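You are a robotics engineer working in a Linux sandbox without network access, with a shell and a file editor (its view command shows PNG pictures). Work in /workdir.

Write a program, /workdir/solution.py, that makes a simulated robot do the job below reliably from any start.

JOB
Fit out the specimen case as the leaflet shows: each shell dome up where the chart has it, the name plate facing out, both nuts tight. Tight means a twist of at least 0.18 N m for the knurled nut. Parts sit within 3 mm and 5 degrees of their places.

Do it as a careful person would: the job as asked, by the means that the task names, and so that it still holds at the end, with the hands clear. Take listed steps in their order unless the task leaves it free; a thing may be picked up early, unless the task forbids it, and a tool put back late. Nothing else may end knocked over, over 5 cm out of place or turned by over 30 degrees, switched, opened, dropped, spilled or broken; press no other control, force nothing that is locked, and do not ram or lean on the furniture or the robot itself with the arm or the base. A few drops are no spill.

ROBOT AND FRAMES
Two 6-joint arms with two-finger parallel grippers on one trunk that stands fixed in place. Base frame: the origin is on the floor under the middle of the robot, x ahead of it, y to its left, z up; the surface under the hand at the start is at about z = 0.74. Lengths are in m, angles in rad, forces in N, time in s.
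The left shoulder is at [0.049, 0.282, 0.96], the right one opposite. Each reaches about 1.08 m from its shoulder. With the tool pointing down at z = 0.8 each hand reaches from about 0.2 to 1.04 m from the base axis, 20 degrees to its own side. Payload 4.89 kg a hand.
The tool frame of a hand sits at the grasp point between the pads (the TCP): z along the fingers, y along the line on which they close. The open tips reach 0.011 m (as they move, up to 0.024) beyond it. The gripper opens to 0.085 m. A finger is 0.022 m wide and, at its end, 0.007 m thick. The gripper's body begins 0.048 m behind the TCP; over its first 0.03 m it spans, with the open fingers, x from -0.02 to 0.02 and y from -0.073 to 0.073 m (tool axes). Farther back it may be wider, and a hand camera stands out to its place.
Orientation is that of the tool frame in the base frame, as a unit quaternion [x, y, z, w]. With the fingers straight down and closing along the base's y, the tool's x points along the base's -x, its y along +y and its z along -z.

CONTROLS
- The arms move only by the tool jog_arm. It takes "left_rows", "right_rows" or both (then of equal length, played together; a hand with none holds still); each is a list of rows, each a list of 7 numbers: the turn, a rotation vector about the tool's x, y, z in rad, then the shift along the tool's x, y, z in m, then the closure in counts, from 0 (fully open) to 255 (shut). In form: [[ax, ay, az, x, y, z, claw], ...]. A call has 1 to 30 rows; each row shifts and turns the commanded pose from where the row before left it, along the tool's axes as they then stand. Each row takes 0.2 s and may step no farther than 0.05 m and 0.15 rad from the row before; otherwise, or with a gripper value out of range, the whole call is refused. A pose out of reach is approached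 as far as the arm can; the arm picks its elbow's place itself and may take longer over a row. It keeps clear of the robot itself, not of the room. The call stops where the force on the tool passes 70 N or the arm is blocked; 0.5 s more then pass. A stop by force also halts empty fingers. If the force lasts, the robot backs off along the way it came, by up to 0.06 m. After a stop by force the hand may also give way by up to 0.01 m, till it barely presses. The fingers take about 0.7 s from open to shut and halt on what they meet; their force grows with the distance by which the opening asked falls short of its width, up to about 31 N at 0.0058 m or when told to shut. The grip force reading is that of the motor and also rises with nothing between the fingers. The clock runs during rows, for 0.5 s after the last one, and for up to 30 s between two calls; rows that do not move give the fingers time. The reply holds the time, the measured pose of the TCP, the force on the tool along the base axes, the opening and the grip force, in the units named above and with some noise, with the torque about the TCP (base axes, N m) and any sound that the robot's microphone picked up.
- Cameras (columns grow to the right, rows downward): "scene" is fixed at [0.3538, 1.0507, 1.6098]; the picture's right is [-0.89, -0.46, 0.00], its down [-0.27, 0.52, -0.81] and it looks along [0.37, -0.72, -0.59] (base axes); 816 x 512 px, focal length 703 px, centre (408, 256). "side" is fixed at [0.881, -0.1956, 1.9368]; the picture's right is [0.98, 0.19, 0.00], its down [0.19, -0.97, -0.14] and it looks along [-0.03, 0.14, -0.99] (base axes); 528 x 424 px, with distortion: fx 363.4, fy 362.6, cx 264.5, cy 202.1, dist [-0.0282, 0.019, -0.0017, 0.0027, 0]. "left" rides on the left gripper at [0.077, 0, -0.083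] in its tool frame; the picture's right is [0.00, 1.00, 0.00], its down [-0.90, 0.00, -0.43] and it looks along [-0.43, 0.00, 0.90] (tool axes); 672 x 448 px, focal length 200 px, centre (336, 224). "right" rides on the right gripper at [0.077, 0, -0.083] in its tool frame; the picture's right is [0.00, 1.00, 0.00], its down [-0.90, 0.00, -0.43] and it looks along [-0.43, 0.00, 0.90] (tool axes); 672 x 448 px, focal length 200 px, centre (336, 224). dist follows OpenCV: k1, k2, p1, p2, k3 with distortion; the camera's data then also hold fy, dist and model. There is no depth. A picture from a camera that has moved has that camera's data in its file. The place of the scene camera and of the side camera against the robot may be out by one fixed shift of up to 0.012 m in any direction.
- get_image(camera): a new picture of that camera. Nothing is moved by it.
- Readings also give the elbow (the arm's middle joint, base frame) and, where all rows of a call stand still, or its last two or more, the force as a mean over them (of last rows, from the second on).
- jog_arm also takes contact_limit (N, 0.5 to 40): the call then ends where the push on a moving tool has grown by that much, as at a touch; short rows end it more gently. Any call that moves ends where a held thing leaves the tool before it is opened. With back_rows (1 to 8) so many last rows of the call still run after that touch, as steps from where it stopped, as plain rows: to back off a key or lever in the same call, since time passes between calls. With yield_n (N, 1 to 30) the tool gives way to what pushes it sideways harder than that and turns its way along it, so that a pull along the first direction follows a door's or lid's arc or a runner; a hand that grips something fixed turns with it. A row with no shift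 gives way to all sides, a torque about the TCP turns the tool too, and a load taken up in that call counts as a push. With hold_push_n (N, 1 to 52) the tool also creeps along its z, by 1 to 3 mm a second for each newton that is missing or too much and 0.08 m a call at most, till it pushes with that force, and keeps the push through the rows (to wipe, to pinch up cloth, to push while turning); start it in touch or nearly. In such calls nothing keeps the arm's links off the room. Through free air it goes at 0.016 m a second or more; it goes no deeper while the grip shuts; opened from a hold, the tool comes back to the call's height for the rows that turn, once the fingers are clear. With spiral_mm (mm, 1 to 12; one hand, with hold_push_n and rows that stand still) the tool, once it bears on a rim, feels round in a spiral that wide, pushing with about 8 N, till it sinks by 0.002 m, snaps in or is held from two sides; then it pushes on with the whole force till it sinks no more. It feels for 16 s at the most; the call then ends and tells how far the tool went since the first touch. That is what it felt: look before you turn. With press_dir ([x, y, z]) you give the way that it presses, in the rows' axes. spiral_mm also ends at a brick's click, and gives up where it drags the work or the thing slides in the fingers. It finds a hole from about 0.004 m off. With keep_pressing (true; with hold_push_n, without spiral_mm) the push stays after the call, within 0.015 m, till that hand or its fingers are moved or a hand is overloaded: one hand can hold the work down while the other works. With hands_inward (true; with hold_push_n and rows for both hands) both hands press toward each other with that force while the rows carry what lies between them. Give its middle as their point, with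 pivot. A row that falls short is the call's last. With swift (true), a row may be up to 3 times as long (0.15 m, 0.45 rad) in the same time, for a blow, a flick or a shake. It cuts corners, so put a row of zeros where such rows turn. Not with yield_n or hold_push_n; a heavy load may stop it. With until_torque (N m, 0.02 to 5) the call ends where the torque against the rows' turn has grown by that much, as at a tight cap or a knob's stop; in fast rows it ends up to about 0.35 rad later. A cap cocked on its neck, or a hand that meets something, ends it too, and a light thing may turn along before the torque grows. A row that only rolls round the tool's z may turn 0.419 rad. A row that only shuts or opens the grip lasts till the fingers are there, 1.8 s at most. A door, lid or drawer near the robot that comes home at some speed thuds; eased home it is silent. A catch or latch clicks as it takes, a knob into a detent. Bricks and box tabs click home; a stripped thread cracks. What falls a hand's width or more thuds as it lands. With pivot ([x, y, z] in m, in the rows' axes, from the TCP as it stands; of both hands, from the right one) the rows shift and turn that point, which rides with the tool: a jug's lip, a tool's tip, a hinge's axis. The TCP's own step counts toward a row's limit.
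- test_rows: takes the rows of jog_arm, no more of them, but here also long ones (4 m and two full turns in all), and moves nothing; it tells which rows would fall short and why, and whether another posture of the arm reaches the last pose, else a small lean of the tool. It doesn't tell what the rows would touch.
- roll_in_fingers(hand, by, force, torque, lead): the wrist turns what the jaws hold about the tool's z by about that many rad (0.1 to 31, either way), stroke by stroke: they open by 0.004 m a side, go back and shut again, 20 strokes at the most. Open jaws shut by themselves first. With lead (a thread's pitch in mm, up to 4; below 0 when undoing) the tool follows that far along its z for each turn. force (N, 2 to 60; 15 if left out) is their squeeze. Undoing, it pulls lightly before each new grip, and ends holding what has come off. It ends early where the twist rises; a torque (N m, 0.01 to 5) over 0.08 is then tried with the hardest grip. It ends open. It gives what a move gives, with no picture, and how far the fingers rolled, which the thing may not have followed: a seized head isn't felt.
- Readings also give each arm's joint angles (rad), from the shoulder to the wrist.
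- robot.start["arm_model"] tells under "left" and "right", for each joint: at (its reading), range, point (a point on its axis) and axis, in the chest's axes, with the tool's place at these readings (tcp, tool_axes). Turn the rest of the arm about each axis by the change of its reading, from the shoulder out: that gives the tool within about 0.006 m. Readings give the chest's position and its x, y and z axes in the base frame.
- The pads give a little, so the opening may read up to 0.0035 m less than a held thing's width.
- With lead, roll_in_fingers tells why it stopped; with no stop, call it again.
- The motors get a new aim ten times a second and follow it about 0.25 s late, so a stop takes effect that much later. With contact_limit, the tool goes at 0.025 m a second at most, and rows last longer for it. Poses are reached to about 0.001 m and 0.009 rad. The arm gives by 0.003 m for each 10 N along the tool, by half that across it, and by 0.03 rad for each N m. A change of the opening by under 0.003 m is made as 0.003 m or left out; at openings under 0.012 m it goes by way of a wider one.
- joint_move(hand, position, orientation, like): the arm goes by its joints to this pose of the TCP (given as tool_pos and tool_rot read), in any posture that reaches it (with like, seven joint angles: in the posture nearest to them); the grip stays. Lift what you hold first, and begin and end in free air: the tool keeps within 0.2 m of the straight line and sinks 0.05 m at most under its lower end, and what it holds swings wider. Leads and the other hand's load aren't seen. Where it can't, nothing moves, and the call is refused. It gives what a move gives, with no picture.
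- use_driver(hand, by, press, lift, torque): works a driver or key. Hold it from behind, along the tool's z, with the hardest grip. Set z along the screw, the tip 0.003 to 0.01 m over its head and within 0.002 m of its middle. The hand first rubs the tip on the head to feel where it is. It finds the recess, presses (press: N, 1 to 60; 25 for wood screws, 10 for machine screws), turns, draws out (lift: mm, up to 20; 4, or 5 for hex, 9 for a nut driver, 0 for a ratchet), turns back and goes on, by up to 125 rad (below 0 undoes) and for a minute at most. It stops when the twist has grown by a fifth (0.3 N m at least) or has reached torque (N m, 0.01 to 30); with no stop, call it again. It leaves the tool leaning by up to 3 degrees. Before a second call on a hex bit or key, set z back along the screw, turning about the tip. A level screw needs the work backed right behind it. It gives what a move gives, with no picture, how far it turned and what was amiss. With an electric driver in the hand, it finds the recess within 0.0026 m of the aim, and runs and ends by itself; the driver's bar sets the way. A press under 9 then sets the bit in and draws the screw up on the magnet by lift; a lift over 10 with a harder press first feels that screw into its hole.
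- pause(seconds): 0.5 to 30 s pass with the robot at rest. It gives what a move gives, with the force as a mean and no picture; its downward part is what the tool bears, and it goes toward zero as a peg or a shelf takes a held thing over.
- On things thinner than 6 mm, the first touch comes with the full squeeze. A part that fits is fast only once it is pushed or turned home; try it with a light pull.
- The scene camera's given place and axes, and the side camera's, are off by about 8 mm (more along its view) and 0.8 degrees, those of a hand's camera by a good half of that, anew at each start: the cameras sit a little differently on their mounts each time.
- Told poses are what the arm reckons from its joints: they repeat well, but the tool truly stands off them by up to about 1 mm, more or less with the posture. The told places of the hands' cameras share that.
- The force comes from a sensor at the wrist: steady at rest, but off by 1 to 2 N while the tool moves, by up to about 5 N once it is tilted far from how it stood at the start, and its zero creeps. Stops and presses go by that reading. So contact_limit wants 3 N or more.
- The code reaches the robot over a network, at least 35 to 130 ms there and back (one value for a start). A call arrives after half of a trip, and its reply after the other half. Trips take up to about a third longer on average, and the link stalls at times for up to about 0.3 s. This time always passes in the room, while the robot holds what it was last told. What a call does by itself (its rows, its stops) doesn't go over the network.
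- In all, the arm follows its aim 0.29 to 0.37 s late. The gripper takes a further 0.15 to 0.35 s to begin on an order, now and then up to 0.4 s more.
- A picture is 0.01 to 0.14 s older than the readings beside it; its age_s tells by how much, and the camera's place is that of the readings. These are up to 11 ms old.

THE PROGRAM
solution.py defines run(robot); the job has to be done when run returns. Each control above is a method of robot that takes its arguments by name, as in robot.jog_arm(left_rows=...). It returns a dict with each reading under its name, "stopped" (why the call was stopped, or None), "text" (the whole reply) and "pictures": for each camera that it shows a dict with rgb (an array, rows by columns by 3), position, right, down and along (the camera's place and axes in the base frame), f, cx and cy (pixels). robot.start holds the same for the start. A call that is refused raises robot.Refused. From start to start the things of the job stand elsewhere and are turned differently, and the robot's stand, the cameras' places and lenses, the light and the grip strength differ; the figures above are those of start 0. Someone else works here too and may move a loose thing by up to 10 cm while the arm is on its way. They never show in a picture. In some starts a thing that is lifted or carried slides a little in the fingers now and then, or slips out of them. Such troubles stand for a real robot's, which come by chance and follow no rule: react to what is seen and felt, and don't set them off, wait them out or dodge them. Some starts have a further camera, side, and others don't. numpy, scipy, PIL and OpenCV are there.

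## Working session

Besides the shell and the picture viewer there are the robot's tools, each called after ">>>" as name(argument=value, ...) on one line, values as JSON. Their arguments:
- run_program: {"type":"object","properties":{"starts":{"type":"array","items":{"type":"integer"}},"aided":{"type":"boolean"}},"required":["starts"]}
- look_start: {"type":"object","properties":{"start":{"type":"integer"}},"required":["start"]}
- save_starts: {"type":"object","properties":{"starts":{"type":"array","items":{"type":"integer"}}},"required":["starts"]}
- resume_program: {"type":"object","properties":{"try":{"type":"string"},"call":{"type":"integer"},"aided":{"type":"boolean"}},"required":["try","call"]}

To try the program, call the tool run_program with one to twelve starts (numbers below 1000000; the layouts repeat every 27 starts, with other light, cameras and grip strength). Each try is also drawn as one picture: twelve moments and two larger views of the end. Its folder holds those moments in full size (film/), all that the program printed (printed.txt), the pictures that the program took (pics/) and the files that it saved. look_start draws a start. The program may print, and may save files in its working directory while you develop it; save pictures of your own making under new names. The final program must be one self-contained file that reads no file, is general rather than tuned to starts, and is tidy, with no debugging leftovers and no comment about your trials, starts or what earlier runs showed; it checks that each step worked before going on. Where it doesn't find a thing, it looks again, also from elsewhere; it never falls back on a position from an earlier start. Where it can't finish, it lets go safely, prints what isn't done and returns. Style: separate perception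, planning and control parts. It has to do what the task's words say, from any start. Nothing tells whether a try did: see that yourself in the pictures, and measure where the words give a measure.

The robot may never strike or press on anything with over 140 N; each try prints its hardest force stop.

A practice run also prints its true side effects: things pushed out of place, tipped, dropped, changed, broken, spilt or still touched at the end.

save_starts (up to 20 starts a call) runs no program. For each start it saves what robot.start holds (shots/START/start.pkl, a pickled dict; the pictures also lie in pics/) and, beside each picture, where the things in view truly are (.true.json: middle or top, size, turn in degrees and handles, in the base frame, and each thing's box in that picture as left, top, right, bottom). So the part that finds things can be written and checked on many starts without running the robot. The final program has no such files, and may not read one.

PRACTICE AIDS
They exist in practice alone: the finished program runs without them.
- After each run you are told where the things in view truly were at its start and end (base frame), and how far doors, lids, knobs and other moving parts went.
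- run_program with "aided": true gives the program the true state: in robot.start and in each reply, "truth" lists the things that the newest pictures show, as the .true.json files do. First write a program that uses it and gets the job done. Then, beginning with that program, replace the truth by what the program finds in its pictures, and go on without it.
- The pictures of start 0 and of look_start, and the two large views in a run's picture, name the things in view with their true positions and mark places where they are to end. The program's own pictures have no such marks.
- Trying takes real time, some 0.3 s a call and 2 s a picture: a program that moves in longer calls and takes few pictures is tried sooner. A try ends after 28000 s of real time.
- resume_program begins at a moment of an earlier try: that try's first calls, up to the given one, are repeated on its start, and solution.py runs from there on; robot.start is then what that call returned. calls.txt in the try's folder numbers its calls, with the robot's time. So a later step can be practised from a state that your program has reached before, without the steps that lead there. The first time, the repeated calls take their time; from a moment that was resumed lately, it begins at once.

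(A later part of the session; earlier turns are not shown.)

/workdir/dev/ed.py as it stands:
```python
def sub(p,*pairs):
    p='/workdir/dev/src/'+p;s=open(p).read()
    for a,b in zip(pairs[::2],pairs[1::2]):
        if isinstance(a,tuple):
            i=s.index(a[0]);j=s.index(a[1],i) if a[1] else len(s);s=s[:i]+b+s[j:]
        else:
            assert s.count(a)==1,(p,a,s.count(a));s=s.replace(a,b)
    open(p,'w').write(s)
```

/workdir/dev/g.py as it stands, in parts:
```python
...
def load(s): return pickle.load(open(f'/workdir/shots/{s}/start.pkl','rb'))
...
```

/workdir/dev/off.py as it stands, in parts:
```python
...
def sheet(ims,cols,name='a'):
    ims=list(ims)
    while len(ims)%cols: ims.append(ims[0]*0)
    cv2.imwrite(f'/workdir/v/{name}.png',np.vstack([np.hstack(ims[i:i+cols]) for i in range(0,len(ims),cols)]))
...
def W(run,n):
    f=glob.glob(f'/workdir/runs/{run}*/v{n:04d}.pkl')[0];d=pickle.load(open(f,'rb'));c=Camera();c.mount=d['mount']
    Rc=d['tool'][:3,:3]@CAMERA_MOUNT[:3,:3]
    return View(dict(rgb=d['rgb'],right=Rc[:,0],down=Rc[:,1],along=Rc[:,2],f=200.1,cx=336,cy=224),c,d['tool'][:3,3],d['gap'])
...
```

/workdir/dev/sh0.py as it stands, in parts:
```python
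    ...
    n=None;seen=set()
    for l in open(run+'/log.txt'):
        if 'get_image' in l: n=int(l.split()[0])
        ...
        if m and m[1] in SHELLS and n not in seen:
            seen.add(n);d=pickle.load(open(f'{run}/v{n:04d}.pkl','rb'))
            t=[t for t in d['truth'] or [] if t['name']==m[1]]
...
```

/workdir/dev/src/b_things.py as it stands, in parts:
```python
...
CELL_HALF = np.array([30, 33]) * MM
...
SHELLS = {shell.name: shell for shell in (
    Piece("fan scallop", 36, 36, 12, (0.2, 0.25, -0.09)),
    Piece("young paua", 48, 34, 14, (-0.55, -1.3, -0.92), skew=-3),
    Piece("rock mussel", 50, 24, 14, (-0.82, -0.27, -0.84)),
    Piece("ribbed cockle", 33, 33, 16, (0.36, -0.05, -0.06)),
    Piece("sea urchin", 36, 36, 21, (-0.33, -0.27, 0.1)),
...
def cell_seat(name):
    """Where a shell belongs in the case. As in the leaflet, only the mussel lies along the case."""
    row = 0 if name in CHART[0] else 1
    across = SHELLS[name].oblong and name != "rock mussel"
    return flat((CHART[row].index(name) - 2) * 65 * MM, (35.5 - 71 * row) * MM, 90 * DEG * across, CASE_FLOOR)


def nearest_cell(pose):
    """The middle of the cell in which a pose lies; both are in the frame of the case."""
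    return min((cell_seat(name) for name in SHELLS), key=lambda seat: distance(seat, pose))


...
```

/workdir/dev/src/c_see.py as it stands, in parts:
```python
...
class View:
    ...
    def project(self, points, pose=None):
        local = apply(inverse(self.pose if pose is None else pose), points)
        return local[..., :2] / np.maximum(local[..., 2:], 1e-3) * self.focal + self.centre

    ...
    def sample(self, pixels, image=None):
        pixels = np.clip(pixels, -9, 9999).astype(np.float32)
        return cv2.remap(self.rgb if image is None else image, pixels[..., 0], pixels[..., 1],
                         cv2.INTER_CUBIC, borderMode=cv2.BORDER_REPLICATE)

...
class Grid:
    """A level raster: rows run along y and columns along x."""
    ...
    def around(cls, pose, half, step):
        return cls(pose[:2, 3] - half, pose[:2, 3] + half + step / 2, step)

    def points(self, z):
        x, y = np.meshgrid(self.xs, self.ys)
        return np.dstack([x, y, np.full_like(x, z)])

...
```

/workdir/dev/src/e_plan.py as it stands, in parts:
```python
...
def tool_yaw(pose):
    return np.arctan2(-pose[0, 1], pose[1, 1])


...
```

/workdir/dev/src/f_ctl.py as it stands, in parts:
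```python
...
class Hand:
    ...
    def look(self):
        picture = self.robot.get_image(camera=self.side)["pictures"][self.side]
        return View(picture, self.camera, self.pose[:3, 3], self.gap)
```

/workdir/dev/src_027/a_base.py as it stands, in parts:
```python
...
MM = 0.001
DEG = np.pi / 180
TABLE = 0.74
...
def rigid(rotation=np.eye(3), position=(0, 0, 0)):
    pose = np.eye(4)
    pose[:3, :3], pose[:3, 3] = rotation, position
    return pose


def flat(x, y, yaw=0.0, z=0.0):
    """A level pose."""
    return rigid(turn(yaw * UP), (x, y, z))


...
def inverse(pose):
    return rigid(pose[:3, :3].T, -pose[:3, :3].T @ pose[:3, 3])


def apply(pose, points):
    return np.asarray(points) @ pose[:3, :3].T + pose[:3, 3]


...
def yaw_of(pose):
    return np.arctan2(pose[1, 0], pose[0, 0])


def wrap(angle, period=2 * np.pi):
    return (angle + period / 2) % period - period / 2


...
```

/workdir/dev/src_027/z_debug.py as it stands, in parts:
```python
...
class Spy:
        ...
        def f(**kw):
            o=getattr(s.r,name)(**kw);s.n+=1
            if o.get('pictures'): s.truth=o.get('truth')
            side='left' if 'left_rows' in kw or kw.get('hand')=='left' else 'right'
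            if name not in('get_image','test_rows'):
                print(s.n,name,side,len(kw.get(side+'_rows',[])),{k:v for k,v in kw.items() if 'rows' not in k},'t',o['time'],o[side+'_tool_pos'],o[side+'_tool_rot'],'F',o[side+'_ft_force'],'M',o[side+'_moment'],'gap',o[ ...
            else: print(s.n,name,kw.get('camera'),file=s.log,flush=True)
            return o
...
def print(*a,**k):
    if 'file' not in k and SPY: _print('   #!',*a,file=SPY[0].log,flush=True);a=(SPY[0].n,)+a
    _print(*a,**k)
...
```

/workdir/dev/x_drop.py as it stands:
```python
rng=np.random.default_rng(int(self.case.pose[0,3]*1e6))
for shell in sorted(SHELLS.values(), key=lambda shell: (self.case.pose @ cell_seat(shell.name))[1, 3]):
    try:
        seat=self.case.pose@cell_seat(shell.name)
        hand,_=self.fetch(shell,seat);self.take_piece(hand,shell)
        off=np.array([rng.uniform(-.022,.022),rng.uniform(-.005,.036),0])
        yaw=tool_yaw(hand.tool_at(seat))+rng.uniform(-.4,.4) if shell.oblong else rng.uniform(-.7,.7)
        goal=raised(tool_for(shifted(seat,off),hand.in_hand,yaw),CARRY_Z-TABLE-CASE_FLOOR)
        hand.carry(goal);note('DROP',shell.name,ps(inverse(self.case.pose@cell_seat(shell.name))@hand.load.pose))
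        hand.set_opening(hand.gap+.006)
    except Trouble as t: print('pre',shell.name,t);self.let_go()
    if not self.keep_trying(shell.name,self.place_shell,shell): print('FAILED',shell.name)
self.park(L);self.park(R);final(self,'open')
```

>>> run_program(starts=[55,66,47,49,51,65,69,58], aided=true)

```text
start 55: the program ran to its end; ended at 2173 s after 1328 calls; force stops 0; side effects: none; picture: runs/028_start55/film.png
truly, at the start (base frame, m): specimen case middle [0.901, -0.15, 0.767], turned -90.0 degrees; long divider middle [0.84, -0.397, 0.761], turned 6.0 degrees; short divider middle [0.97, -0.488, 0.761], turned -84.0 degrees; short divider middle [0.928, -0.493, 0.761], turned -84.0 degrees; short divider middle [0.887, -0.497, 0.761], turned -84.0 degrees; short divider middle [0.845, -0.502, 0.761], turned -84.0 degrees; name plate middle [0.781, -0.509, 0.762], turned -84.0 degrees; fan scallop middle [0.996, 0.308, 0.746], turned -157.0 degrees; young paua middle [0.992, 0.1, 0.747], turned -123.0 degrees; rock mussel middle [0.871, 0.379, 0.747], turned 152.0 degrees; ribbed cockle middle [0.846, 0.278, 0.748], turned -149.0 degrees; sea urchin middle [0.928, 0.115, 0.75], turned 93.0 degrees; spotted cowrie middle [0.744, 0.13, 0.75], turned 136.0 degrees; turban snail middle [0.738, 0.292, 0.752], turned 6.0 degrees; violet snail middle [1.038, -0.055, 0.75], turned 86.0 degrees; cushion star middle [0.835, 0.152, 0.746], turned -178.0 degrees
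truly, at the end (base frame, m): specimen case middle [0.718, -0.154, 0.767], turned -88.0 degrees; long divider middle [0.721, -0.154, 0.761], turned 92.0 degrees; short divider middle [0.725, -0.251, 0.761], turned 2.0 degrees; short divider middle [0.723, -0.186, 0.761], turned 2.0 degrees; short divider middle [0.721, -0.121, 0.761], turned 2.0 degrees; short divider middle [0.718, -0.057, 0.761], turned 2.0 degrees; name plate middle [0.782, -0.509, 0.762], turned -84.0 degrees; fan scallop middle [0.753, -0.022, 0.754], turned 68.0 degrees; young paua middle [0.732, -0.076, 0.771], turned 158.0 degrees; rock mussel middle [0.672, -0.013, 0.76], turned -43.0 degrees; ribbed cockle middle [0.759, -0.217, 0.755], turned 147.0 degrees; sea urchin middle [0.76, -0.278, 0.758], turned -169.0 degrees; spotted cowrie middle [0.663, -0.04, 0.758], turned 133.0 degrees; turban snail middle [0.695, -0.008, 0.759], turned -88.0 degrees; violet snail middle [0.682, -0.157, 0.758], turned 108.0 degrees; cushion star middle [0.682, -0.22, 0.754], turned -174.0 degrees
250 wedge clam: the wedge clam didn't come to its place
316 wedge clam: the wedge clam didn't come to its place
382 wedge clam: the wedge clam didn't come to its place
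448 wedge clam: the wedge clam didn't come to its place
450 FAILED wedge clam
857 young paua: the young paua didn't come to its place
923 young paua: the young paua didn't come to its place
989 young paua: the young paua didn't come to its place
1055 young paua: the young paua didn't come to its place
1057 FAILED young paua
1167 spotted cowrie: the spotted cowrie didn't come to its place
1229 spotted cowrie: the spotted cowrie is not where it was
1239 spotted cowrie: the spotted cowrie is not where it was
1249 spotted cowrie: the spotted cowrie is not where it was
1251 FAILED spotted cowrie

start 66: the program ran to its end; ended at 2767 s after 1756 calls; force stops 0; side effects: none; picture: runs/028_start66/film.png
truly, at the start (base frame, m): specimen case middle [0.931, -0.067, 0.767], turned -86.0 degrees; long divider middle [0.822, -0.289, 0.761], turned 0.0 degrees; short divider middle [0.941, -0.395, 0.761], turned -90.0 degrees; short divider middle [0.899, -0.395, 0.761], turned -90.0 degrees; short divider middle [0.857, -0.394, 0.761], turned -90.0 degrees; short divider middle [0.815, -0.394, 0.761], turned -90.0 degrees; name plate middle [0.751, -0.394, 0.762], turned -90.0 degrees; fan scallop middle [0.807, 0.208, 0.746], turned -122.0 degrees; young paua middle [0.949, 0.39, 0.747], turned 9.0 degrees; rock mussel middle [0.707, 0.386, 0.747], turned 58.0 degrees; ribbed cockle middle [0.674, 0.202, 0.748], turned -15.0 degrees; sea urchin middle [0.83, 0.367, 0.75], turned -138.0 degrees; spotted cowrie middle [0.665, 0.316, 0.75], turned 104.0 degrees; turban snail middle [0.859, 0.497, 0.752], turned 67.0 degrees; violet snail middle [0.992, 0.328, 0.75], turned 34.0 degrees; cushion star middle [0.999, 0.236, 0.746], turned -130.0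 degrees
truly, at the end (base frame, m): specimen case middle [0.718, -0.055, 0.767], turned -92.0 degrees; long divider middle [0.722, -0.056, 0.761], turned 88.0 degrees; short divider middle [0.719, -0.153, 0.761], turned -2.0 degrees; short divider middle [0.721, -0.088, 0.761], turned -2.0 degrees; short divider middle [0.723, -0.023, 0.761], turned -2.0 degrees; short divider middle [0.725, 0.042, 0.761], turned -2.0 degrees; name plate middle [0.751, -0.394, 0.762], turned -90.0 degrees; fan scallop middle [0.759, 0.073, 0.754], turned -87.0 degrees; young paua middle [0.762, 0.014, 0.753], turned 11.0 degrees; rock mussel middle [0.758, -0.052, 0.755], turned 89.0 degrees; ribbed cockle middle [0.757, -0.141, 0.761], turned 6.0 degrees; sea urchin middle [0.739, -0.108, 0.758], turned 102.0 degrees; spotted cowrie middle [0.71, 0.057, 0.763], turned 123.0 degrees; turban snail middle [0.675, 0.088, 0.76], turned -105.0 degrees; violet snail middle [0.672, -0.05, 0.759], turned -39.0 degrees; cushion star middle [0.68, -0.121, 0.754], turned -146.0 degrees
195 sea urchin: the sea urchin is not where it was
208 sea urchin: the sea urchin is not where it was
225 sea urchin: the left hand missed its grip
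245 sea urchin: the fingers met something beside the sea urchin
247 FAILED sea urchin
329 wedge clam: the wedge clam didn't come to its place
395 wedge clam: the wedge clam didn't come to its place
461 wedge clam: the wedge clam didn't come to its place
527 wedge clam: the wedge clam didn't come to its place
529 FAILED wedge clam
603 ribbed cockle: the ribbed cockle didn't come to its place
669 ribbed cockle: the ribbed cockle didn't come to its place
735 ribbed cockle: the ribbed cockle didn't come to its place
801 ribbed cockle: the ribbed cockle didn't come to its place
803 FAILED ribbed cockle
942 violet snail: the violet snail didn't come to its place
1008 violet snail: the violet snail didn't come to its place
1074 violet snail: the violet snail didn't come to its place
1140 violet snail: the violet snail didn't come to its place
1142 FAILED violet snail
1216 young paua: the young paua didn't come to its place
1287 young paua: the young paua didn't come to its place
1353 young paua: the young paua didn't come to its place
1419 young paua: the young paua didn't come to its place
1421 FAILED young paua
1553 spotted cowrie: the spotted cowrie didn't come to its place
1619 spotted cowrie: the spotted cowrie didn't come to its place
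1685 spotted cowrie: the spotted cowrie didn't come to its place
1751 spotted cowrie: the spotted cowrie didn't come to its place
1753 FAILED spotted cowrie

start 47: the program ran to its end; ended at 2930 s after 1705 calls; force stops 0; side effects: none; picture: runs/028_start47/film.png
truly, at the start (base frame, m): specimen case middle [0.914, -0.041, 0.767], turned -86.0 degrees; long divider middle [0.832, -0.27, 0.761], turned -2.0 degrees; short divider middle [0.949, -0.379, 0.761], turned -92.0 degrees; short divider middle [0.907, -0.377, 0.761], turned -92.0 degrees; short divider middle [0.865, -0.376, 0.761], turned -92.0 degrees; short divider middle [0.823, -0.375, 0.761], turned -92.0 degrees; name plate middle [0.759, -0.373, 0.762], turned -92.0 degrees; fan scallop middle [0.942, 0.215, 0.746], turned -131.0 degrees; young paua middle [0.769, 0.256, 0.747], turned 2.0 degrees; rock mussel middle [1.071, 0.461, 0.747], turned 57.0 degrees; ribbed cockle middle [0.7, 0.315, 0.748], turned -10.0 degrees; sea urchin middle [0.684, 0.42, 0.75], turned 178.0 degrees; spotted cowrie middle [0.781, 0.18, 0.75], turned -85.0 degrees; turban snail middle [0.713, 0.201, 0.752], turned -3.0 degrees; violet snail middle [0.658, 0.253, 0.75], turned 58.0 degrees; cushion star middle [0.639, 0.353, 0.746], turned 20.0 degrees
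truly, at the end (base frame, m): specimen case middle [0.721, -0.061, 0.767], turned -88.0 degrees; long divider middle [0.725, -0.061, 0.761], turned 92.0 degrees; short divider middle [0.729, -0.159, 0.761], turned 2.0 degrees; short divider middle [0.726, -0.094, 0.761], turned 2.0 degrees; short divider middle [0.723, -0.028, 0.761], turned 2.0 degrees; short divider middle [0.721, 0.036, 0.761], turned 2.0 degrees; name plate middle [0.758, -0.372, 0.762], turned -92.0 degrees; fan scallop middle [0.755, 0.068, 0.754], turned 107.0 degrees; young paua middle [0.776, -0.113, 0.764], turned -9.0 degrees; rock mussel middle [0.761, -0.06, 0.755], turned 93.0 degrees; ribbed cockle middle [0.764, -0.144, 0.761], turned 7.0 degrees; sea urchin middle [0.745, -0.115, 0.759], turned -42.0 degrees; spotted cowrie middle [0.7, 0.069, 0.757], turned 38.0 degrees; turban snail middle [0.662, 0.185, 0.751], turned 70.0 degrees; violet snail middle [0.679, -0.05, 0.758], turned 109.0 degrees; cushion star middle [0.707, -0.077, 0.762], turned 30.0 degrees
244 wedge clam: the wedge clam didn't come to its place
310 wedge clam: the wedge clam didn't come to its place
376 wedge clam: the wedge clam didn't come to its place
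442 wedge clam: the wedge clam didn't come to its place
444 FAILED wedge clam
466 sea urchin: the sea urchin is not where it was
536 cushion star: the cushion star is not where it was
544 cushion star: the cushion star wasn't found
552 cushion star: the cushion star wasn't found
560 cushion star: the cushion star wasn't found
562 FAILED cushion star
646 ribbed cockle: the ribbed cockle didn't come to its place
717 ribbed cockle: the ribbed cockle didn't come to its place
783 ribbed cockle: the ribbed cockle didn't come to its place
849 ribbed cockle: the ribbed cockle didn't come to its place
851 FAILED ribbed cockle
924 violet snail: the violet snail didn't come to its place
995 violet snail: the violet snail didn't come to its place
1078 violet snail: the violet snail didn't come to its place
1190 violet snail: the violet snail didn't come to its place
1192 FAILED violet snail
1266 pre young paua the young paua is not where it was
1274 young paua: the young paua wasn't found
1282 young paua: the young paua wasn't found
1290 young paua: the young paua wasn't found
1298 young paua: the young paua wasn't found
1300 FAILED young paua
1398 spotted cowrie: the spotted cowrie didn't come to its place
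1488 spotted cowrie: the spotted cowrie didn't come to its place
1578 spotted cowrie: the spotted cowrie didn't come to its place
1668 spotted cowrie: the spotted cowrie didn't come to its place
1670 FAILED spotted cowrie

start 49: the program ran to its end; ended at 2542 s after 1549 calls; force stops 0; side effects: none; picture: runs/028_start49/film.png
truly, at the start (base frame, m): specimen case middle [0.912, -0.004, 0.767], turned -95.0 degrees; long divider middle [0.838, -0.292, 0.761], turned -5.0 degrees; short divider middle [0.948, -0.408, 0.761], turned -95.0 degrees; short divider middle [0.907, -0.404, 0.761], turned -95.0 degrees; short divider middle [0.865, -0.4, 0.761], turned -95.0 degrees; short divider middle [0.823, -0.396, 0.761], turned -95.0 degrees; name plate middle [0.759, -0.391, 0.762], turned -95.0 degrees; fan scallop middle [0.944, 0.456, 0.746], turned -71.0 degrees; young paua middle [0.706, 0.182, 0.747], turned -22.0 degrees; rock mussel middle [0.693, 0.305, 0.747], turned -24.0 degrees; ribbed cockle middle [0.993, 0.264, 0.748], turned 180.0 degrees; sea urchin middle [0.787, 0.24, 0.75], turned 70.0 degrees; spotted cowrie middle [0.791, 0.323, 0.75], turned 16.0 degrees; turban snail middle [0.617, 0.255, 0.752], turned -2.0 degrees; violet snail middle [1.054, 0.274, 0.75], turned -147.0 degrees; cushion star middle [0.742, 0.477, 0.746], turned -84.0 degrees
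truly, at the end (base frame, m): specimen case middle [0.695, -0.044, 0.767], turned -89.0 degrees; long divider middle [0.698, -0.045, 0.761], turned 91.0 degrees; short divider middle [0.7, -0.142, 0.761], turned 1.0 degrees; short divider middle [0.699, -0.077, 0.761], turned 1.0 degrees; short divider middle [0.698, -0.012, 0.761], turned 1.0 degrees; short divider middle [0.696, 0.053, 0.761], turned 1.0 degrees; name plate middle [0.76, -0.391, 0.762], turned -95.0 degrees; fan scallop middle [0.731, 0.12, 0.784], turned -77.0 degrees; young paua middle [0.742, 0.036, 0.759], turned 39.0 degrees; rock mussel middle [0.71, 0.025, 0.755], turned 94.0 degrees; ribbed cockle middle [0.737, -0.11, 0.755], turned -72.0 degrees; sea urchin middle [0.735, -0.171, 0.758], turned 168.0 degrees; spotted cowrie middle [0.664, 0.091, 0.758], turned -13.0 degrees; turban snail middle [0.662, 0.02, 0.76], turned -40.0 degrees; violet snail middle [0.664, -0.046, 0.758], turned -132.0 degrees; cushion star middle [0.661, -0.111, 0.754], turned 142.0 degrees
252 wedge clam: the wedge clam didn't come to its place
318 wedge clam: the wedge clam didn't come to its place
384 wedge clam: the wedge clam didn't come to its place
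450 wedge clam: the wedge clam didn't come to its place
452 FAILED wedge clam
737 rock mussel: the rock mussel didn't come to its place
803 rock mussel: the rock mussel didn't come to its place
869 rock mussel: the rock mussel didn't come to its place
935 rock mussel: the rock mussel didn't come to its place
937 FAILED rock mussel
1032 young paua: the young paua didn't come to its place
1098 young paua: the young paua didn't come to its place
1164 young paua: the young paua didn't come to its place
1230 young paua: the young paua didn't come to its place
1232 FAILED young paua
1304 spotted cowrie: the spotted cowrie didn't come to its place
1370 spotted cowrie: the spotted cowrie didn't come to its place
1436 spotted cowrie: the spotted cowrie didn't come to its place
1502 spotted cowrie: the spotted cowrie didn't come to its place
1504 FAILED spotted cowrie
1514 fan scallop: the fan scallop is not where it was
1524 fan scallop: the fan scallop is not where it was
1534 fan scallop: the fan scallop is not where it was
1544 fan scallop: the fan scallop is not where it was
1546 FAILED fan scallop

start 51: the program ran to its end; ended at 1491 s after 859 calls; force stops 0; side effects: none; picture: runs/028_start51/film.png
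truly, at the start (base frame, m): specimen case middle [0.905, -0.06, 0.767], turned -90.0 degrees; long divider middle [0.786, -0.292, 0.761], turned 6.0 degrees; short divider middle [0.917, -0.384, 0.761], turned -84.0 degrees; short divider middle [0.875, -0.389, 0.761], turned -84.0 degrees; short divider middle [0.833, -0.393, 0.761], turned -84.0 degrees; short divider middle [0.792, -0.397, 0.761], turned -84.0 degrees; name plate middle [0.728, -0.404, 0.762], turned -84.0 degrees; fan scallop middle [0.991, 0.266, 0.746], turned -112.0 degrees; young paua middle [1.006, 0.191, 0.747], turned 115.0 degrees; rock mussel middle [0.815, 0.431, 0.747], turned 164.0 degrees; ribbed cockle middle [0.939, 0.336, 0.748], turned -132.0 degrees; sea urchin middle [0.785, 0.373, 0.75], turned 94.0 degrees; spotted cowrie middle [0.787, 0.307, 0.75], turned 144.0 degrees; turban snail middle [0.805, 0.193, 0.752], turned 123.0 degrees; violet snail middle [0.909, 0.175, 0.75], turned -6.0 degrees; cushion star middle [0.621, 0.204, 0.746], turned 90.0 degrees
truly, at the end (base frame, m): specimen case middle [0.736, -0.041, 0.767], turned -92.0 degrees; long divider middle [0.74, -0.041, 0.761], turned 88.0 degrees; short divider middle [0.737, -0.139, 0.761], turned -2.0 degrees; short divider middle [0.739, -0.074, 0.761], turned -2.0 degrees; short divider middle [0.741, -0.009, 0.761], turned -2.0 degrees; short divider middle [0.743, 0.056, 0.761], turned -2.0 degrees; name plate middle [0.727, -0.404, 0.762], turned -84.0 degrees; fan scallop middle [0.991, 0.266, 0.746], turned -112.0 degrees; young paua middle [0.778, 0.025, 0.755], turned 179.0 degrees; rock mussel middle [0.775, -0.042, 0.755], turned -91.0 degrees; ribbed cockle middle [0.771, -0.107, 0.755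], turned 113.0 degrees; sea urchin middle [0.771, -0.169, 0.758], turned 87.0 degrees; spotted cowrie middle [0.787, 0.307, 0.75], turned 144.0 degrees; turban snail middle [0.72, 0.021, 0.76], turned 126.0 degrees; violet snail middle [0.722, -0.027, 0.759], turned -96.0 degrees; cushion star middle [0.703, -0.103, 0.754], turned -37.0 degrees
354 wedge clam: the wedge clam didn't come to its place
420 wedge clam: the wedge clam didn't come to its place
486 wedge clam: the wedge clam didn't come to its place
552 wedge clam: the wedge clam didn't come to its place
554 FAILED wedge clam
611 cushion star: the left hand missed its grip
688 pre rock mussel the left hand missed its grip
739 violet snail: the left hand missed its grip
748 violet snail: the left hand missed its grip
757 violet snail: the left hand missed its grip
766 violet snail: the left hand missed its grip
768 FAILED violet snail
851 turban snail: the turban snail is not where it was
  r = _umath_linalg.det(a, signature=signature)
859 matrix(rotation).as_rotvec()
           ~~~~~~~~~~~~~~~~~~~~^^^^^^^^^^
  File "scipy/spatial/transform/_rotation.pyx", line 1159, in scipy.spatial.transform._rotation.Rotation.from_matrix
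    u, s, vh = gufunc(a, signature=signature)
               ~~~~~~^^^^^^^^^^^^^^^^^^^^^^^^
    raise LinAlgError("SVD did not converge")
numpy.linalg.LinAlgError: SVD did not converge

start 65: the program ran to its end; ended at 1312 s after 795 calls; force stops 0; side effects: none; picture: runs/028_start65/film.png
truly, at the start (base frame, m): specimen case middle [0.916, -0.016, 0.767], turned 93.0 degrees; long divider middle [0.826, -0.238, 0.761], turned 1.0 degrees; short divider middle [0.948, -0.341, 0.761], turned -89.0 degrees; short divider middle [0.906, -0.342, 0.761], turned -89.0 degrees; short divider middle [0.864, -0.342, 0.761], turned -89.0 degrees; short divider middle [0.822, -0.343, 0.761], turned -89.0 degrees; name plate middle [0.758, -0.344, 0.762], turned -89.0 degrees; fan scallop middle [0.964, 0.33, 0.746], turned -178.0 degrees; young paua middle [1.044, 0.223, 0.747], turned 127.0 degrees; rock mussel middle [0.644, 0.315, 0.747], turned 93.0 degrees; ribbed cockle middle [0.662, 0.476, 0.748], turned -137.0 degrees; sea urchin middle [0.795, 0.448, 0.75], turned -55.0 degrees; spotted cowrie middle [0.667, 0.205, 0.75], turned -167.0 degrees; turban snail middle [0.872, 0.487, 0.752], turned 140.0 degrees; violet snail middle [0.734, 0.269, 0.75], turned 106.0 degrees; cushion star middle [0.837, 0.237, 0.746], turned 130.0 degrees
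truly, at the end (base frame, m): specimen case middle [0.732, -0.032, 0.767], turned 91.0 degrees; long divider middle [0.728, -0.032, 0.761], turned 91.0 degrees; short divider middle [0.73, -0.13, 0.761], turned 1.0 degrees; short divider middle [0.729, -0.064, 0.761], turned 1.0 degrees; short divider middle [0.728, 0.001, 0.761], turned 1.0 degrees; short divider middle [0.727, 0.066, 0.761], turned 1.0 degrees; name plate middle [0.758, -0.344, 0.762], turned -89.0 degrees; fan scallop middle [0.695, -0.161, 0.754], turned -141.0 degrees; young paua middle [0.699, -0.107, 0.753], turned -174.0 degrees; rock mussel middle [0.644, 0.315, 0.747], turned 93.0 degrees; ribbed cockle middle [0.662, 0.476, 0.748], turned -137.0 degrees; sea urchin middle [0.795, 0.448, 0.75], turned -55.0 degrees; spotted cowrie middle [0.772, -0.166, 0.758], turned 161.0 degrees; turban snail middle [0.75, -0.096, 0.759], turned -110.0 degrees; violet snail middle [0.734, 0.269, 0.75], turned 106.0 degrees; cushion star middle [0.837, 0.237, 0.746], turned 130.0 degrees
283 spotted cowrie: the spotted cowrie didn't come to its place
349 spotted cowrie: the spotted cowrie didn't come to its place
415 spotted cowrie: the spotted cowrie didn't come to its place
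481 spotted cowrie: the spotted cowrie didn't come to its place
483 FAILED spotted cowrie
570 young paua: the young paua didn't come to its place
636 young paua: the young paua didn't come to its place
702 young paua: the young paua didn't come to its place
768 young paua: the young paua didn't come to its place
770 FAILED young paua
787 turban snail: the turban snail is not where it was
  r = _umath_linalg.det(a, signature=signature)
795 matrix(rotation).as_rotvec()
           ~~~~~~~~~~~~~~~~~~~~^^^^^^^^^^
  File "scipy/spatial/transform/_rotation.pyx", line 1159, in scipy.spatial.transform._rotation.Rotation.from_matrix
    u, s, vh = gufunc(a, signature=signature)
               ~~~~~~^^^^^^^^^^^^^^^^^^^^^^^^
    raise LinAlgError("SVD did not converge")
numpy.linalg.LinAlgError: SVD did not converge

start 69: the program ran to its end; ended at 2005 s after 1173 calls; force stops 0; side effects: none; picture: runs/028_start69/film.png
truly, at the start (base frame, m): specimen case middle [0.909, -0.149, 0.767], turned -90.0 degrees; long divider middle [0.839, -0.454, 0.761], turned 16.0 degrees; short divider middle [0.983, -0.521, 0.761], turned -74.0 degrees; short divider middle [0.943, -0.533, 0.761], turned -74.0 degrees; short divider middle [0.903, -0.545, 0.761], turned -74.0 degrees; short divider middle [0.863, -0.557, 0.761], turned -74.0 degrees; name plate middle [0.801, -0.575, 0.762], turned -74.0 degrees; fan scallop middle [0.896, 0.257, 0.746], turned -79.0 degrees; young paua middle [0.748, 0.218, 0.747], turned 76.0 degrees; rock mussel middle [0.965, 0.264, 0.747], turned 97.0 degrees; ribbed cockle middle [0.815, 0.38, 0.748], turned 56.0 degrees; sea urchin middle [0.954, 0.143, 0.75], turned -148.0 degrees; spotted cowrie middle [0.956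, 0.363, 0.75], turned 40.0 degrees; turban snail middle [1.027, 0.368, 0.752], turned -102.0 degrees; violet snail middle [0.855, 0.083, 0.75], turned 20.0 degrees; cushion star middle [0.672, 0.117, 0.746], turned -122.0 degrees
truly, at the end (base frame, m): specimen case middle [0.721, -0.127, 0.767], turned -89.0 degrees; long divider middle [0.724, -0.127, 0.761], turned 92.0 degrees; short divider middle [0.983, -0.521, 0.761], turned -74.0 degrees; short divider middle [0.725, -0.159, 0.761], turned 1.0 degrees; short divider middle [0.724, -0.095, 0.761], turned 2.0 degrees; short divider middle [0.722, -0.03, 0.761], turned 2.0 degrees; name plate middle [0.8, -0.575, 0.762], turned -74.0 degrees; fan scallop middle [0.758, 0.003, 0.754], turned 152.0 degrees; young paua middle [0.753, -0.052, 0.753], turned 18.0 degrees; rock mussel middle [0.773, -0.126, 0.758], turned -30.0 degrees; ribbed cockle middle [0.763, -0.191, 0.756], turned 8.0 degrees; sea urchin middle [0.764, -0.255, 0.758], turned -107.0 degrees; spotted cowrie middle [0.69, 0.005, 0.758], turned 6.0 degrees; turban snail middle [0.702, -0.075, 0.76], turned -30.0 degrees; violet snail middle [0.687, -0.127, 0.759], turned 45.0 degrees; cushion star middle [0.692, -0.195, 0.754], turned -107.0 degrees
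145 short divider 4: a part is out of reach
149 short divider 4: a part is out of reach
153 short divider 4: a part is out of reach
157 short divider 4: a part is out of reach
159 FAILED short divider 4
218 wedge clam: the right hand missed its grip
343 pre ribbed cockle the left hand was stopped in row 7 (left hand): the held thing left the tool; the commanded pose is now the measured one
469 rock mussel: the left hand missed its grip
479 rock mussel: the right hand missed its grip
488 rock mussel: the right hand missed its grip
497 rock mussel: the right hand missed its grip
499 FAILED rock mussel
521 turban snail: the turban snail is not where it was
535 turban snail: the turban snail is not where it was
551 turban snail: the turban snail is not where it was
574 turban snail: the turban snail is not where it was
576 FAILED turban snail
650 young paua: the young paua didn't come to its place
716 young paua: the young paua didn't come to its place
787 young paua: the young paua didn't come to its place
858 young paua: the young paua didn't come to its place
860 FAILED young paua
932 spotted cowrie: the spotted cowrie didn't come to its place
998 spotted cowrie: the spotted cowrie didn't come to its place
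1064 spotted cowrie: the spotted cowrie didn't come to its place
1130 spotted cowrie: the spotted cowrie didn't come to its place
1132 FAILED spotted cowrie

start 58: the program ran to its end; ended at 1983 s after 1192 calls; force stops 0; side effects: none; picture: runs/028_start58/film.png
truly, at the start (base frame, m): specimen case middle [0.896, -0.08, 0.767], turned -90.0 degrees; long divider middle [0.835, -0.322, 0.761], turned 6.0 degrees; short divider middle [0.966, -0.413, 0.761], turned -84.0 degrees; short divider middle [0.924, -0.418, 0.761], turned -84.0 degrees; short divider middle [0.882, -0.422, 0.761], turned -84.0 degrees; short divider middle [0.841, -0.427, 0.761], turned -84.0 degrees; name plate middle [0.777, -0.434, 0.762], turned -84.0 degrees; fan scallop middle [0.755, 0.323, 0.746], turned 87.0 degrees; young paua middle [0.973, 0.175, 0.747], turned 2.0 degrees; rock mussel middle [0.926, 0.453, 0.747], turned 52.0 degrees; ribbed cockle middle [0.817, 0.244, 0.748], turned -69.0 degrees; sea urchin middle [0.659, 0.268, 0.75], turned 76.0 degrees; spotted cowrie middle [0.715, 0.191, 0.75], turned -13.0 degrees; turban snail middle [0.904, 0.209, 0.752], turned 18.0 degrees; violet snail middle [0.855, 0.3, 0.75], turned 179.0 degrees; cushion star middle [0.972, 0.306, 0.746], turned -101.0 degrees
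truly, at the end (base frame, m): specimen case middle [0.711, -0.046, 0.771], turned -78.0 degrees; long divider middle [0.714, -0.045, 0.765], turned 102.0 degrees; short divider middle [0.734, -0.141, 0.766], turned 12.0 degrees; short divider middle [0.721, -0.077, 0.765], turned 12.0 degrees; short divider middle [0.702, -0.019, 0.784], turned 13.0 degrees; short divider middle [0.693, 0.05, 0.764], turned 12.0 degrees; name plate middle [0.777, -0.434, 0.762], turned -84.0 degrees; fan scallop middle [0.755, 0.323, 0.746], turned 87.0 degrees; young paua middle [0.78, -0.154, 0.76], turned -20.0 degrees; rock mussel middle [0.766, -0.003, 0.767], turned -74.0 degrees; ribbed cockle middle [0.762, -0.101, 0.761], turned 129.0 degrees; sea urchin middle [0.721, -0.161, 0.767], turned -92.0 degrees; spotted cowrie middle [0.715, 0.191, 0.75], turned -13.0 degrees; turban snail middle [0.674, -0.011, 0.762], turned -104.0 degrees; violet snail middle [0.738, -0.058, 0.764], turned 177.0 degrees; cushion star middle [0.709, -0.12, 0.758], turned -11.0 degrees
left the rack
128 short divider 2: a part has left the rack
130 FAILED short divider 2
255 wedge clam: the wedge clam didn't come to its place
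321 wedge clam: the wedge clam didn't come to its place
387 wedge clam: the wedge clam didn't come to its place
453 wedge clam: the wedge clam didn't come to its place
455 FAILED wedge clam
484 sea urchin: the right hand missed its grip
488 sea urchin: the sea urchin is not where it was
541 sea urchin: the right hand was stopped in row 4 (right hand): the held thing left the tool; the commanded pose is now the measured one
546 sea urchin: the case is not where it was
548 FAILED sea urchin
567 cushion star: the case is not where it was
571 cushion star: the case is not where it was
575 cushion star: the case is not where it was
579 cushion star: the case is not where it was
581 FAILED cushion star
591 ribbed cockle: the case is not where it was
595 ribbed cockle: the case is not where it was
599 ribbed cockle: the case is not where it was
685 violet snail: the violet snail didn't come to its place
751 violet snail: the violet snail didn't come to its place
817 violet snail: the violet snail didn't come to its place
883 violet snail: the violet snail didn't come to its place
885 FAILED violet snail
960 rock mussel: the rock mussel didn't come to its place
1026 rock mussel: the rock mussel didn't come to its place
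1092 rock mussel: the rock mussel didn't come to its place
1158 rock mussel: the rock mussel didn't come to its place
1160 FAILED rock mussel
1184 turban snail: the turban snail is not where it was
  r = _umath_linalg.det(a, signature=signature)
1192 matrix(rotation).as_rotvec()
           ~~~~~~~~~~~~~~~~~~~~^^^^^^^^^^
  File "scipy/spatial/transform/_rotation.pyx", line 1159, in scipy.spatial.transform._rotation.Rotation.from_matrix
    u, s, vh = gufunc(a, signature=signature)
               ~~~~~~^^^^^^^^^^^^^^^^^^^^^^^^
    raise LinAlgError("SVD did not converge")
numpy.linalg.LinAlgError: SVD did not converge
```

```bash
cd /workdir/dev
cat > t2.py <<'E'
from off import *
import re
ims=[]
for run in sorted(glob.glob('/workdir/runs/028*')):
    if run[-2:] in ('58','69'): continue
    L=open(run+'/log.txt').read().split('\n')
    for i,l in enumerate(L):
        m=re.match(r'\s+# DROP (.*?) \((\S+) (\S+)',l)
        if not m: continue
        j=next(k for k in range(i,len(L)) if 'get_image' in L[k]);n=int(L[j].split()[0])
        v=W(run.split('/')[-1],n);g=Grid.around(v.pose,.055,.00075)
        im=np.clip(v.sample(v.project(g.points(.76)))*1.2,0,255)[:,:,::-1].astype(np.uint8)[:146,:146].transpose(1,0,2)[::-1,::-1].copy()
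        T=[t for t in pickle.load(open(f'{run}/v{n:04d}.pkl','rb'))['truth'] if t['name']==m[1]]
        cv2.putText(im,'%s %s t%s'%(run[-2:],m[1].split()[1][:4],T[0]['tilt'] if T else '?'),(2,12),0,.45,(0,255,255),1);ims.append(im)
sheet(ims,10)
E
python3 t2.py
```

```text
(no output)
```

View /workdir/v/a.png

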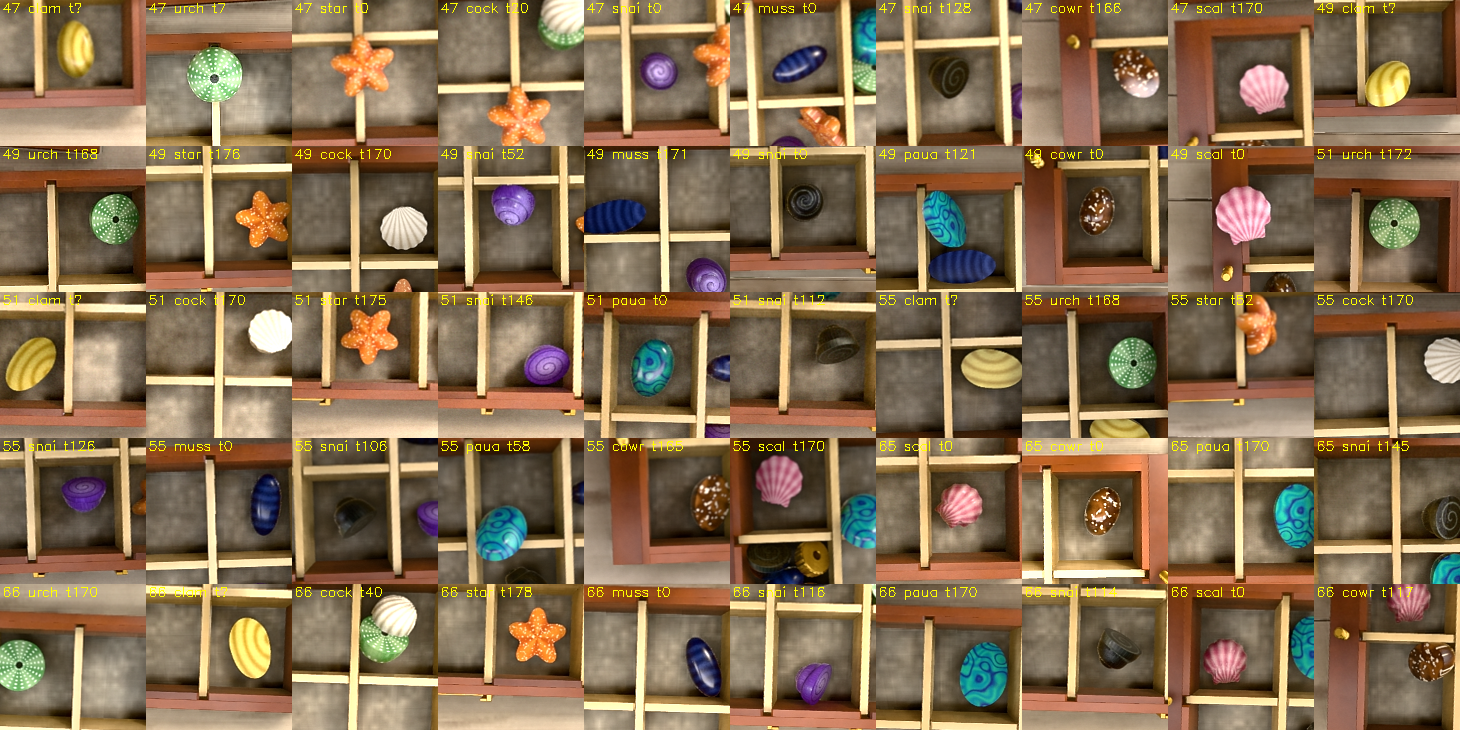

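```bash
cd /workdir/dev
cat > tr.py <<'E'
import re,glob,sys
from off import *
for run in sorted(glob.glob(f'/workdir/runs/{sys.argv[1]}*')):
    cur=None;out=[]
    def flush():
        if cur and out and ' t0' in out[0] and len(out)>1: print(run[-2:],cur[-6:],' '.join(out[:14]))
    for l in open(run+'/log.txt'):
        m=re.match(r'\s+# DROP (.*?) \(',l)
        if m: flush();cur=m[1];out=[]
        m=re.match(r'\s+# sight (.*?) 0\.02 .*TRUE \((\S+) (\S+) (\S+) yaw (\S+)\) tilt (\S+)',l)
        if m and m[1]==cur:
            o=inverse(cell_seat(cur))@flat(float(m[2])*MM,float(m[3])*MM,float(m[5])*DEG);s=cell_seat(cur)
            out.append('[%.0f,%.0f%s t%s]'%(float(m[2])-s[0,3]/MM,float(m[3])-s[1,3]/MM,' %.0f°'%(wrap(yaw_of(o),np.pi)/DEG) if SHELLS[cur].oblong else '',m[6]))
        m=re.match(r'\s+# down width (\S+) opening (\S+) room (\S+) high (\S+)',l)
        if m and cur and out: out.append('r%.0f h%.0f'%(float(m[3]),float(m[4])))
        if 'DONE '+str(cur) in l: out.append('OK');flush();cur=None
    flush()
E
python3 tr.py 028; grep -h -A0 "# rake" ../runs/028*/log.txt | cut -c1-110
```

```text
47 n star [-30,16 t0] r6 h0
47  snail [-10,6 t0] r3 h24 [-10,7 t0] r3 h27 [-11,7 t0] r3 h27 [-11,7 t0] r3 h27 [-11,6 t0] r3 h26 [-11,6 t0] r3 h27 [-11,7 t0] r3 h27
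47 mussel [0,-8 25° t0] r3 h-0 [1,-2 -5° t0] r3 h0 [1,1 1° t0] OK
49  snail [-13,3 t0] r2 h-0 [-0,1 t0] OK
49 cowrie [-8,5 -14° t0] r-0 h24 [-7,5 -14° t0] r-2 h21 [-7,5 -14° t0] r1 h24 [-7,5 -14° t0] r1 h24 [-7,5 -14° t0] r1 h24 [-7,5 -14° t0] r1 h23 [-7,5 -14° t0] r-2 h24
49 callop [-35,1 t0] [-35,1 t0] [-35,1 t0] [-35,1 t0]
51 g paua [-3,-2 -14° t0] r2 h20 [-3,-2 -14° t0] r2 h1 [-187,-63 -18° t0] r6 h0 [-3,1 1° t0] r-1 h18 [-3,1 1° t0] r-1 h20 [-3,1 1° t0] r-1 h21 [-3,0 1° t0] OK
55 mussel [11,4 84° t0] [10,4 84° t0] r-7 h12 [5,6 84° t0] r-2 h3 [2,6 86° t0] r2 h0 [1,-0 0° t0] OK
65 callop [7,-5 t0] r3 h0 [2,-1 t0] r3 h0 [1,-0 t0] OK
65 cowrie [-5,-6 -20° t0] r3 h24 [-5,-7 -20° t0] r3 h19 [-5,-6 -20° t0] r3 h24 [-5,-6 -20° t0] r3 h24 [-5,-6 -20° t0] r3 h24 [-5,-6 -20° t0] r3 h24 [-5,-6 -20° t0] r3 h24
66 mussel [16,-9 -69° t0] [15,-9 -69° t0] r3 h1 [6,-1 -15° t0] r4 h1 [1,0 1° t0] OK
66 callop [-9,-10 t0] r3 h1 [0,-3 t0] OK
69 urchin [-10,-7 t0] r3 h1 [-2,-2 t0] r3 h0 [-0,-0 t0] OK
69 n star [-5,-5 t0] r-0 h1 [2,0 t0] OK
69 cowrie [-4,5 4° t0] r2 h23 [-4,5 4° t0] r3 h22 [-4,5 4° t0] r3 h25 [-4,5 4° t0] r3 h24 [-4,5 4° t0] r3 h25 [-4,5 4° t0] r3 h22 [-4,5 4° t0] r3 h23
   # rake 3.94 (973.6 207.3 765.5 yaw 166.90) (938.6 215.5 765.5 yaw 166.90)
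--
   # rake 3.52 (1008.3 241.6 766.4 yaw 125.39) (952.7 319.9 766.4 yaw 125.39)
--
   # rake 3.40 (1069.5 269.5 766.3 yaw 171.52) (935.0 289.5 766.3 yaw 171.52)
--
   # rake 4.49 (1034.0 182.9 766.4 yaw 166.32) (931.0 208.0 766.4 yaw 166.32)
--
   # rake 4.92 (942.6 88.6 765.8 yaw 115.71) (918.3 139.0 765.8 yaw 115.71)
--
   # rake 4.77 (1019.4 92.2 766.3 yaw 161.14) (909.6 129.7 766.3 yaw 161.14)
--
   # rake 4.97 (1023.0 302.9 766.1 yaw 173.07) (947.5 312.1 766.1 yaw 173.07)
--
   # rake 3.99 (1002.9 302.9 765.8 yaw 172.92) (957.3 308.6 765.8 yaw 172.92)
--
   # rake 4.20 (981.8 305.8 765.5 yaw 129.30) (921.0 380.1 765.5 yaw 129.30)
--
   # rake 5.41 (1031.0 231.4 766.4 yaw 169.01) (936.8 249.7 766.4 yaw 169.01)
--
   # rake 5.47 (1015.8 325.1 766.1 yaw 174.33) (950.2 331.6 766.1 yaw 174.33)
--
   # rake 5.14 (983.1 132.6 766.1 yaw 162.71) (920.1 152.3 766.1 yaw 162.71)
--
   # rake 5.02 (985.5 232.7 765.8 yaw 125.15) (913.0 335.8 765.8 yaw 125.15)
--
   # rake 0.00 (1039.4 549.6 766.4 yaw -172.46) (944.2 537.0 766.4 yaw -172.46)
```

```bash
cd /workdir/dev; cat > t3.py <<'E'
import re,glob,sys
from off import *
rows=[]
for run in sorted(glob.glob(f'/workdir/runs/028*')):
    if run[-2:]=='58': continue
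    case=None;last=None;seen=set()
    for l in open(run+'/log.txt'):
        m=re.match(r'\s+# refit case 0 \((\S+) (\S+) (\S+) yaw (\S+)\)',l)
        if m: case=flat(float(m[1])*MM,float(m[2])*MM,float(m[4])*DEG,TABLE)
        m=re.match(r'(\d+) jog_arm (\w+) .* t \S+ (\[.*?\]) (\[.*?\]) F (\[.*?\]) M (\[.*?\]) gap (\S+)',l)
        if m: last=(rigid(Rotation.from_quat(eval(m[4])).as_matrix(),eval(m[3])),float(m[7]),m[1])
        m=re.match(r'\s+# down width (\S+) opening (\S+) room (\S+) high (\S+)',l)
        if m and case is not None:
            T=inverse(case)@last[0]
            if abs(T[0,3])>.16 or abs(T[1,3])>.07 or float(m[3])<1: continue
            cell=nearest_cell(T);g=last[1];tip=T@rigid(position=(0,0,.022))
            def clr(x,y):
                P=apply(tip,[(a*x,b*(g/2+y),0) for a in(1,-1) for b in (1,-1)])[:,:2]-cell[:2,3]
                return (CELL_HALF-abs(P).max(0))/MM
            key=(round(tip[0,3]/.004),round(tip[1,3]/.004),round(float(m[4])/6))
            if key in seen: continue
            seen.add(key)
            rows.append((float(m[4]),run[-2:],last[2],g/MM,float(m[2]),wrap(tool_yaw(T),np.pi)/DEG,clr(.011,.007),clr(.007,.0133),clr(.011,.0133)))
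for r in sorted(rows,key=lambda r:r[0]):
    if r[0]<3 or r[0]>17: print('h%.0f %s %s gap %.1f(%.0f) yaw %.0f'%r[:6],*[np.round(c,1) for c in r[6:]])
E
python3 t3.py | awk 'NR%2==0' | head -60
```

```text
h-0 47 1216 gap 42.5(42) yaw 44 [2.1 2.8] [0.6 1. ] [-2.3 -1.8]
h-0 47 1314 gap 35.2(36) yaw 51 [3.8 5.8] [1.4 4.9] [-1.1  1.8]
h0 51 224 gap 43.9(44) yaw 40 [2.4 3.7] [1.4 1.5] [-1.6 -1.1]
h0 47 1041 gap 38.1(38) yaw 28 [1.  4.5] [1.5 0.9] [-2. -1.]
h0 47 1123 gap 36.3(37) yaw 43 [3.  3.4] [1.6 1.5] [-1.3 -1.2]
h0 47 962 gap 37.7(38) yaw -37 [1.9 4. ] [1.3 1.4] [-1.9 -1.1]
h0 47 1151 gap 36.6(37) yaw 40 [2.7 3.4] [1.8 1.1] [-1.3 -1.5]
h0 55 529 gap 41.7(42) yaw 44 [2.7 3.4] [1.3 1.6] [-1.6 -1.1]
h0 65 186 gap 43.6(44) yaw -40 [2.5 3.5] [1.5 1.3] [-1.6 -1.3]
h0 55 516 gap 38.4(39) yaw 47 [3.3 3. ] [1.4 1.5] [-1.3 -1.4]
h0 51 568 gap 39.6(40) yaw 40 [1.8 3.9] [0.8 1.7] [-2.2 -0.9]
h0 55 687 gap 37.5(38) yaw 46 [3.6 3.2] [1.9 1.7] [-0.9 -1.2]
h1 55 1272 gap 42.9(43) yaw -41 [2.5 3. ] [1.4 0.9] [-1.6 -1.7]
h1 51 745 gap 36.4(37) yaw -47 [2.4 1.4] [0.6 0. ] [-2.2 -2.9]
h1 51 795 gap 42.5(43) yaw 48 [1.5 5.5] [-0.4  4.3] [-3.1  1.3]
h1 69 1146 gap 43.7(44) yaw 40 [2.2 3.5] [1.2 1.3] [-1.8 -1.3]
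h1 69 476 gap 31.2(32) yaw 56 [4.7 2. ] [1.7 1.8] [-0.5 -1.5]
h1 55 765 gap 42.0(42) yaw 40 [2.  2.5] [1.  0.3] [-2.  -2.3]
h1 55 1314 gap 39.6(40) yaw 46 [2.9 2.6] [1.2 1.1] [-1.6 -1.8]
h1 69 403 gap 34.8(35) yaw -52 [3.9 1.4] [1.3 0.7] [-1.1 -2.4]
h1 66 1459 gap 44.0(44) yaw 40 [1.8 3.7] [0.7 1.5] [-2.3 -1.1]
h1 66 837 gap 40.0(40) yaw -36 [1.5 4.7] [1. 2.] [-2.3 -0.3]
h2 47 514 gap 42.9(42) yaw -43 [2.4 2.8] [1.1 0.9] [-1.8 -1.8]
h18 69 590 gap 43.2(43) yaw -48 [0.9 5.1] [-1.   3.9] [-3.7  0.9]
h19 65 231 gap 33.3(34) yaw 51 [1.3 5.7] [-1.1  4.9] [-3.6  1.8]
h20 49 972 gap 42.1(42) yaw -47 [0.2 5.1] [-1.7  3.8] [-4.4  0.8]
h20 49 192 gap 36.3(36) yaw 57 [0.9 3.2] [-2.2  3.1] [-4.4 -0.2]
h20 65 534 gap 43.6(44) yaw 49 [0.3 5.2] [-1.8  4. ] [-4.4  1. ]
h21 55 821 gap 38.1(38) yaw 60 [1.8 4.4] [-1.6  4.7] [-3.6  1.3]
h21 55 871 gap 39.3(39) yaw 59 [1.2 4.5] [-2.1  4.7] [-4.2  1.3]
h21 66 1259 gap 41.4(42) yaw -52 [0.6 5.1] [-1.8  4.3] [-4.3  1.2]
h22 69 880 gap 34.8(35) yaw -83 [ 3.6 14.9] [-2.2 18. ] [-2.7 14.1]
h23 66 269 gap 36.3(37) yaw -62 [1.9 9.2] [-1.8  9.8] [-3.7  6.3]
h23 49 1078 gap 44.1(44) yaw -49 [0.2 5.4] [-2.   4.2] [-4.6  1.2]
h23 69 872 gap 35.2(35) yaw -85 [ 4.4 15.6] [-1.5 19.1] [-1.8 15.1]
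h24 65 566 gap 43.9(44) yaw 49 [0.1 5.3] [-2.   4.1] [-4.6  1.1]
h24 47 864 gap 38.1(38) yaw -37 [1.5 3.3] [0.8 0.8] [-2.3 -1.7]
h24 49 1450 gap 37.8(38) yaw 54 [0.7 4.3] [-2.   3.8] [-4.3  0.6]
h24 65 223 gap 37.3(37) yaw 53 [0.9 4.6] [-1.8  4. ] [-4.2  0.8]
h24 51 302 gap 42.8(43) yaw -50 [0.3 5. ] [-2.  4.] [-4.6  0.9]
h25 47 991 gap 36.6(37) yaw 32 [1.2 4.4] [1.3 1.2] [-2.1 -1. ]
h25 47 689 gap 38.9(39) yaw -37 [2.2 3.6] [1.6 1. ] [-1.6 -1.4]
h25 66 1509 gap 40.7(41) yaw 55 [1.2 4.9] [-1.6  4.5] [-3.9  1.3]
h26 55 1128 gap 37.2(38) yaw 55 [1.  5.4] [-1.9  5.1] [-4.2  1.8]
h27 47 912 gap 38.1(38) yaw -37 [2.3 4.3] [1.7 1.8] [-1.5 -0.7]
h27 47 920 gap 37.7(38) yaw -38 [2.8 3.3] [2.1 0.8] [-1.  -1.7]
h27 47 681 gap 40.0(40) yaw -40 [2.2 3.3] [1.2 1.1] [-1.8 -1.5]
h28 65 379 gap 36.3(36) yaw 53 [0.1 5. ] [-2.4  4.3] [-4.9  1.1]
h36 47 506 gap 42.2(41) yaw 43 [2.2 2.5] [0.8 0.6] [-2.1 -2.1]
```

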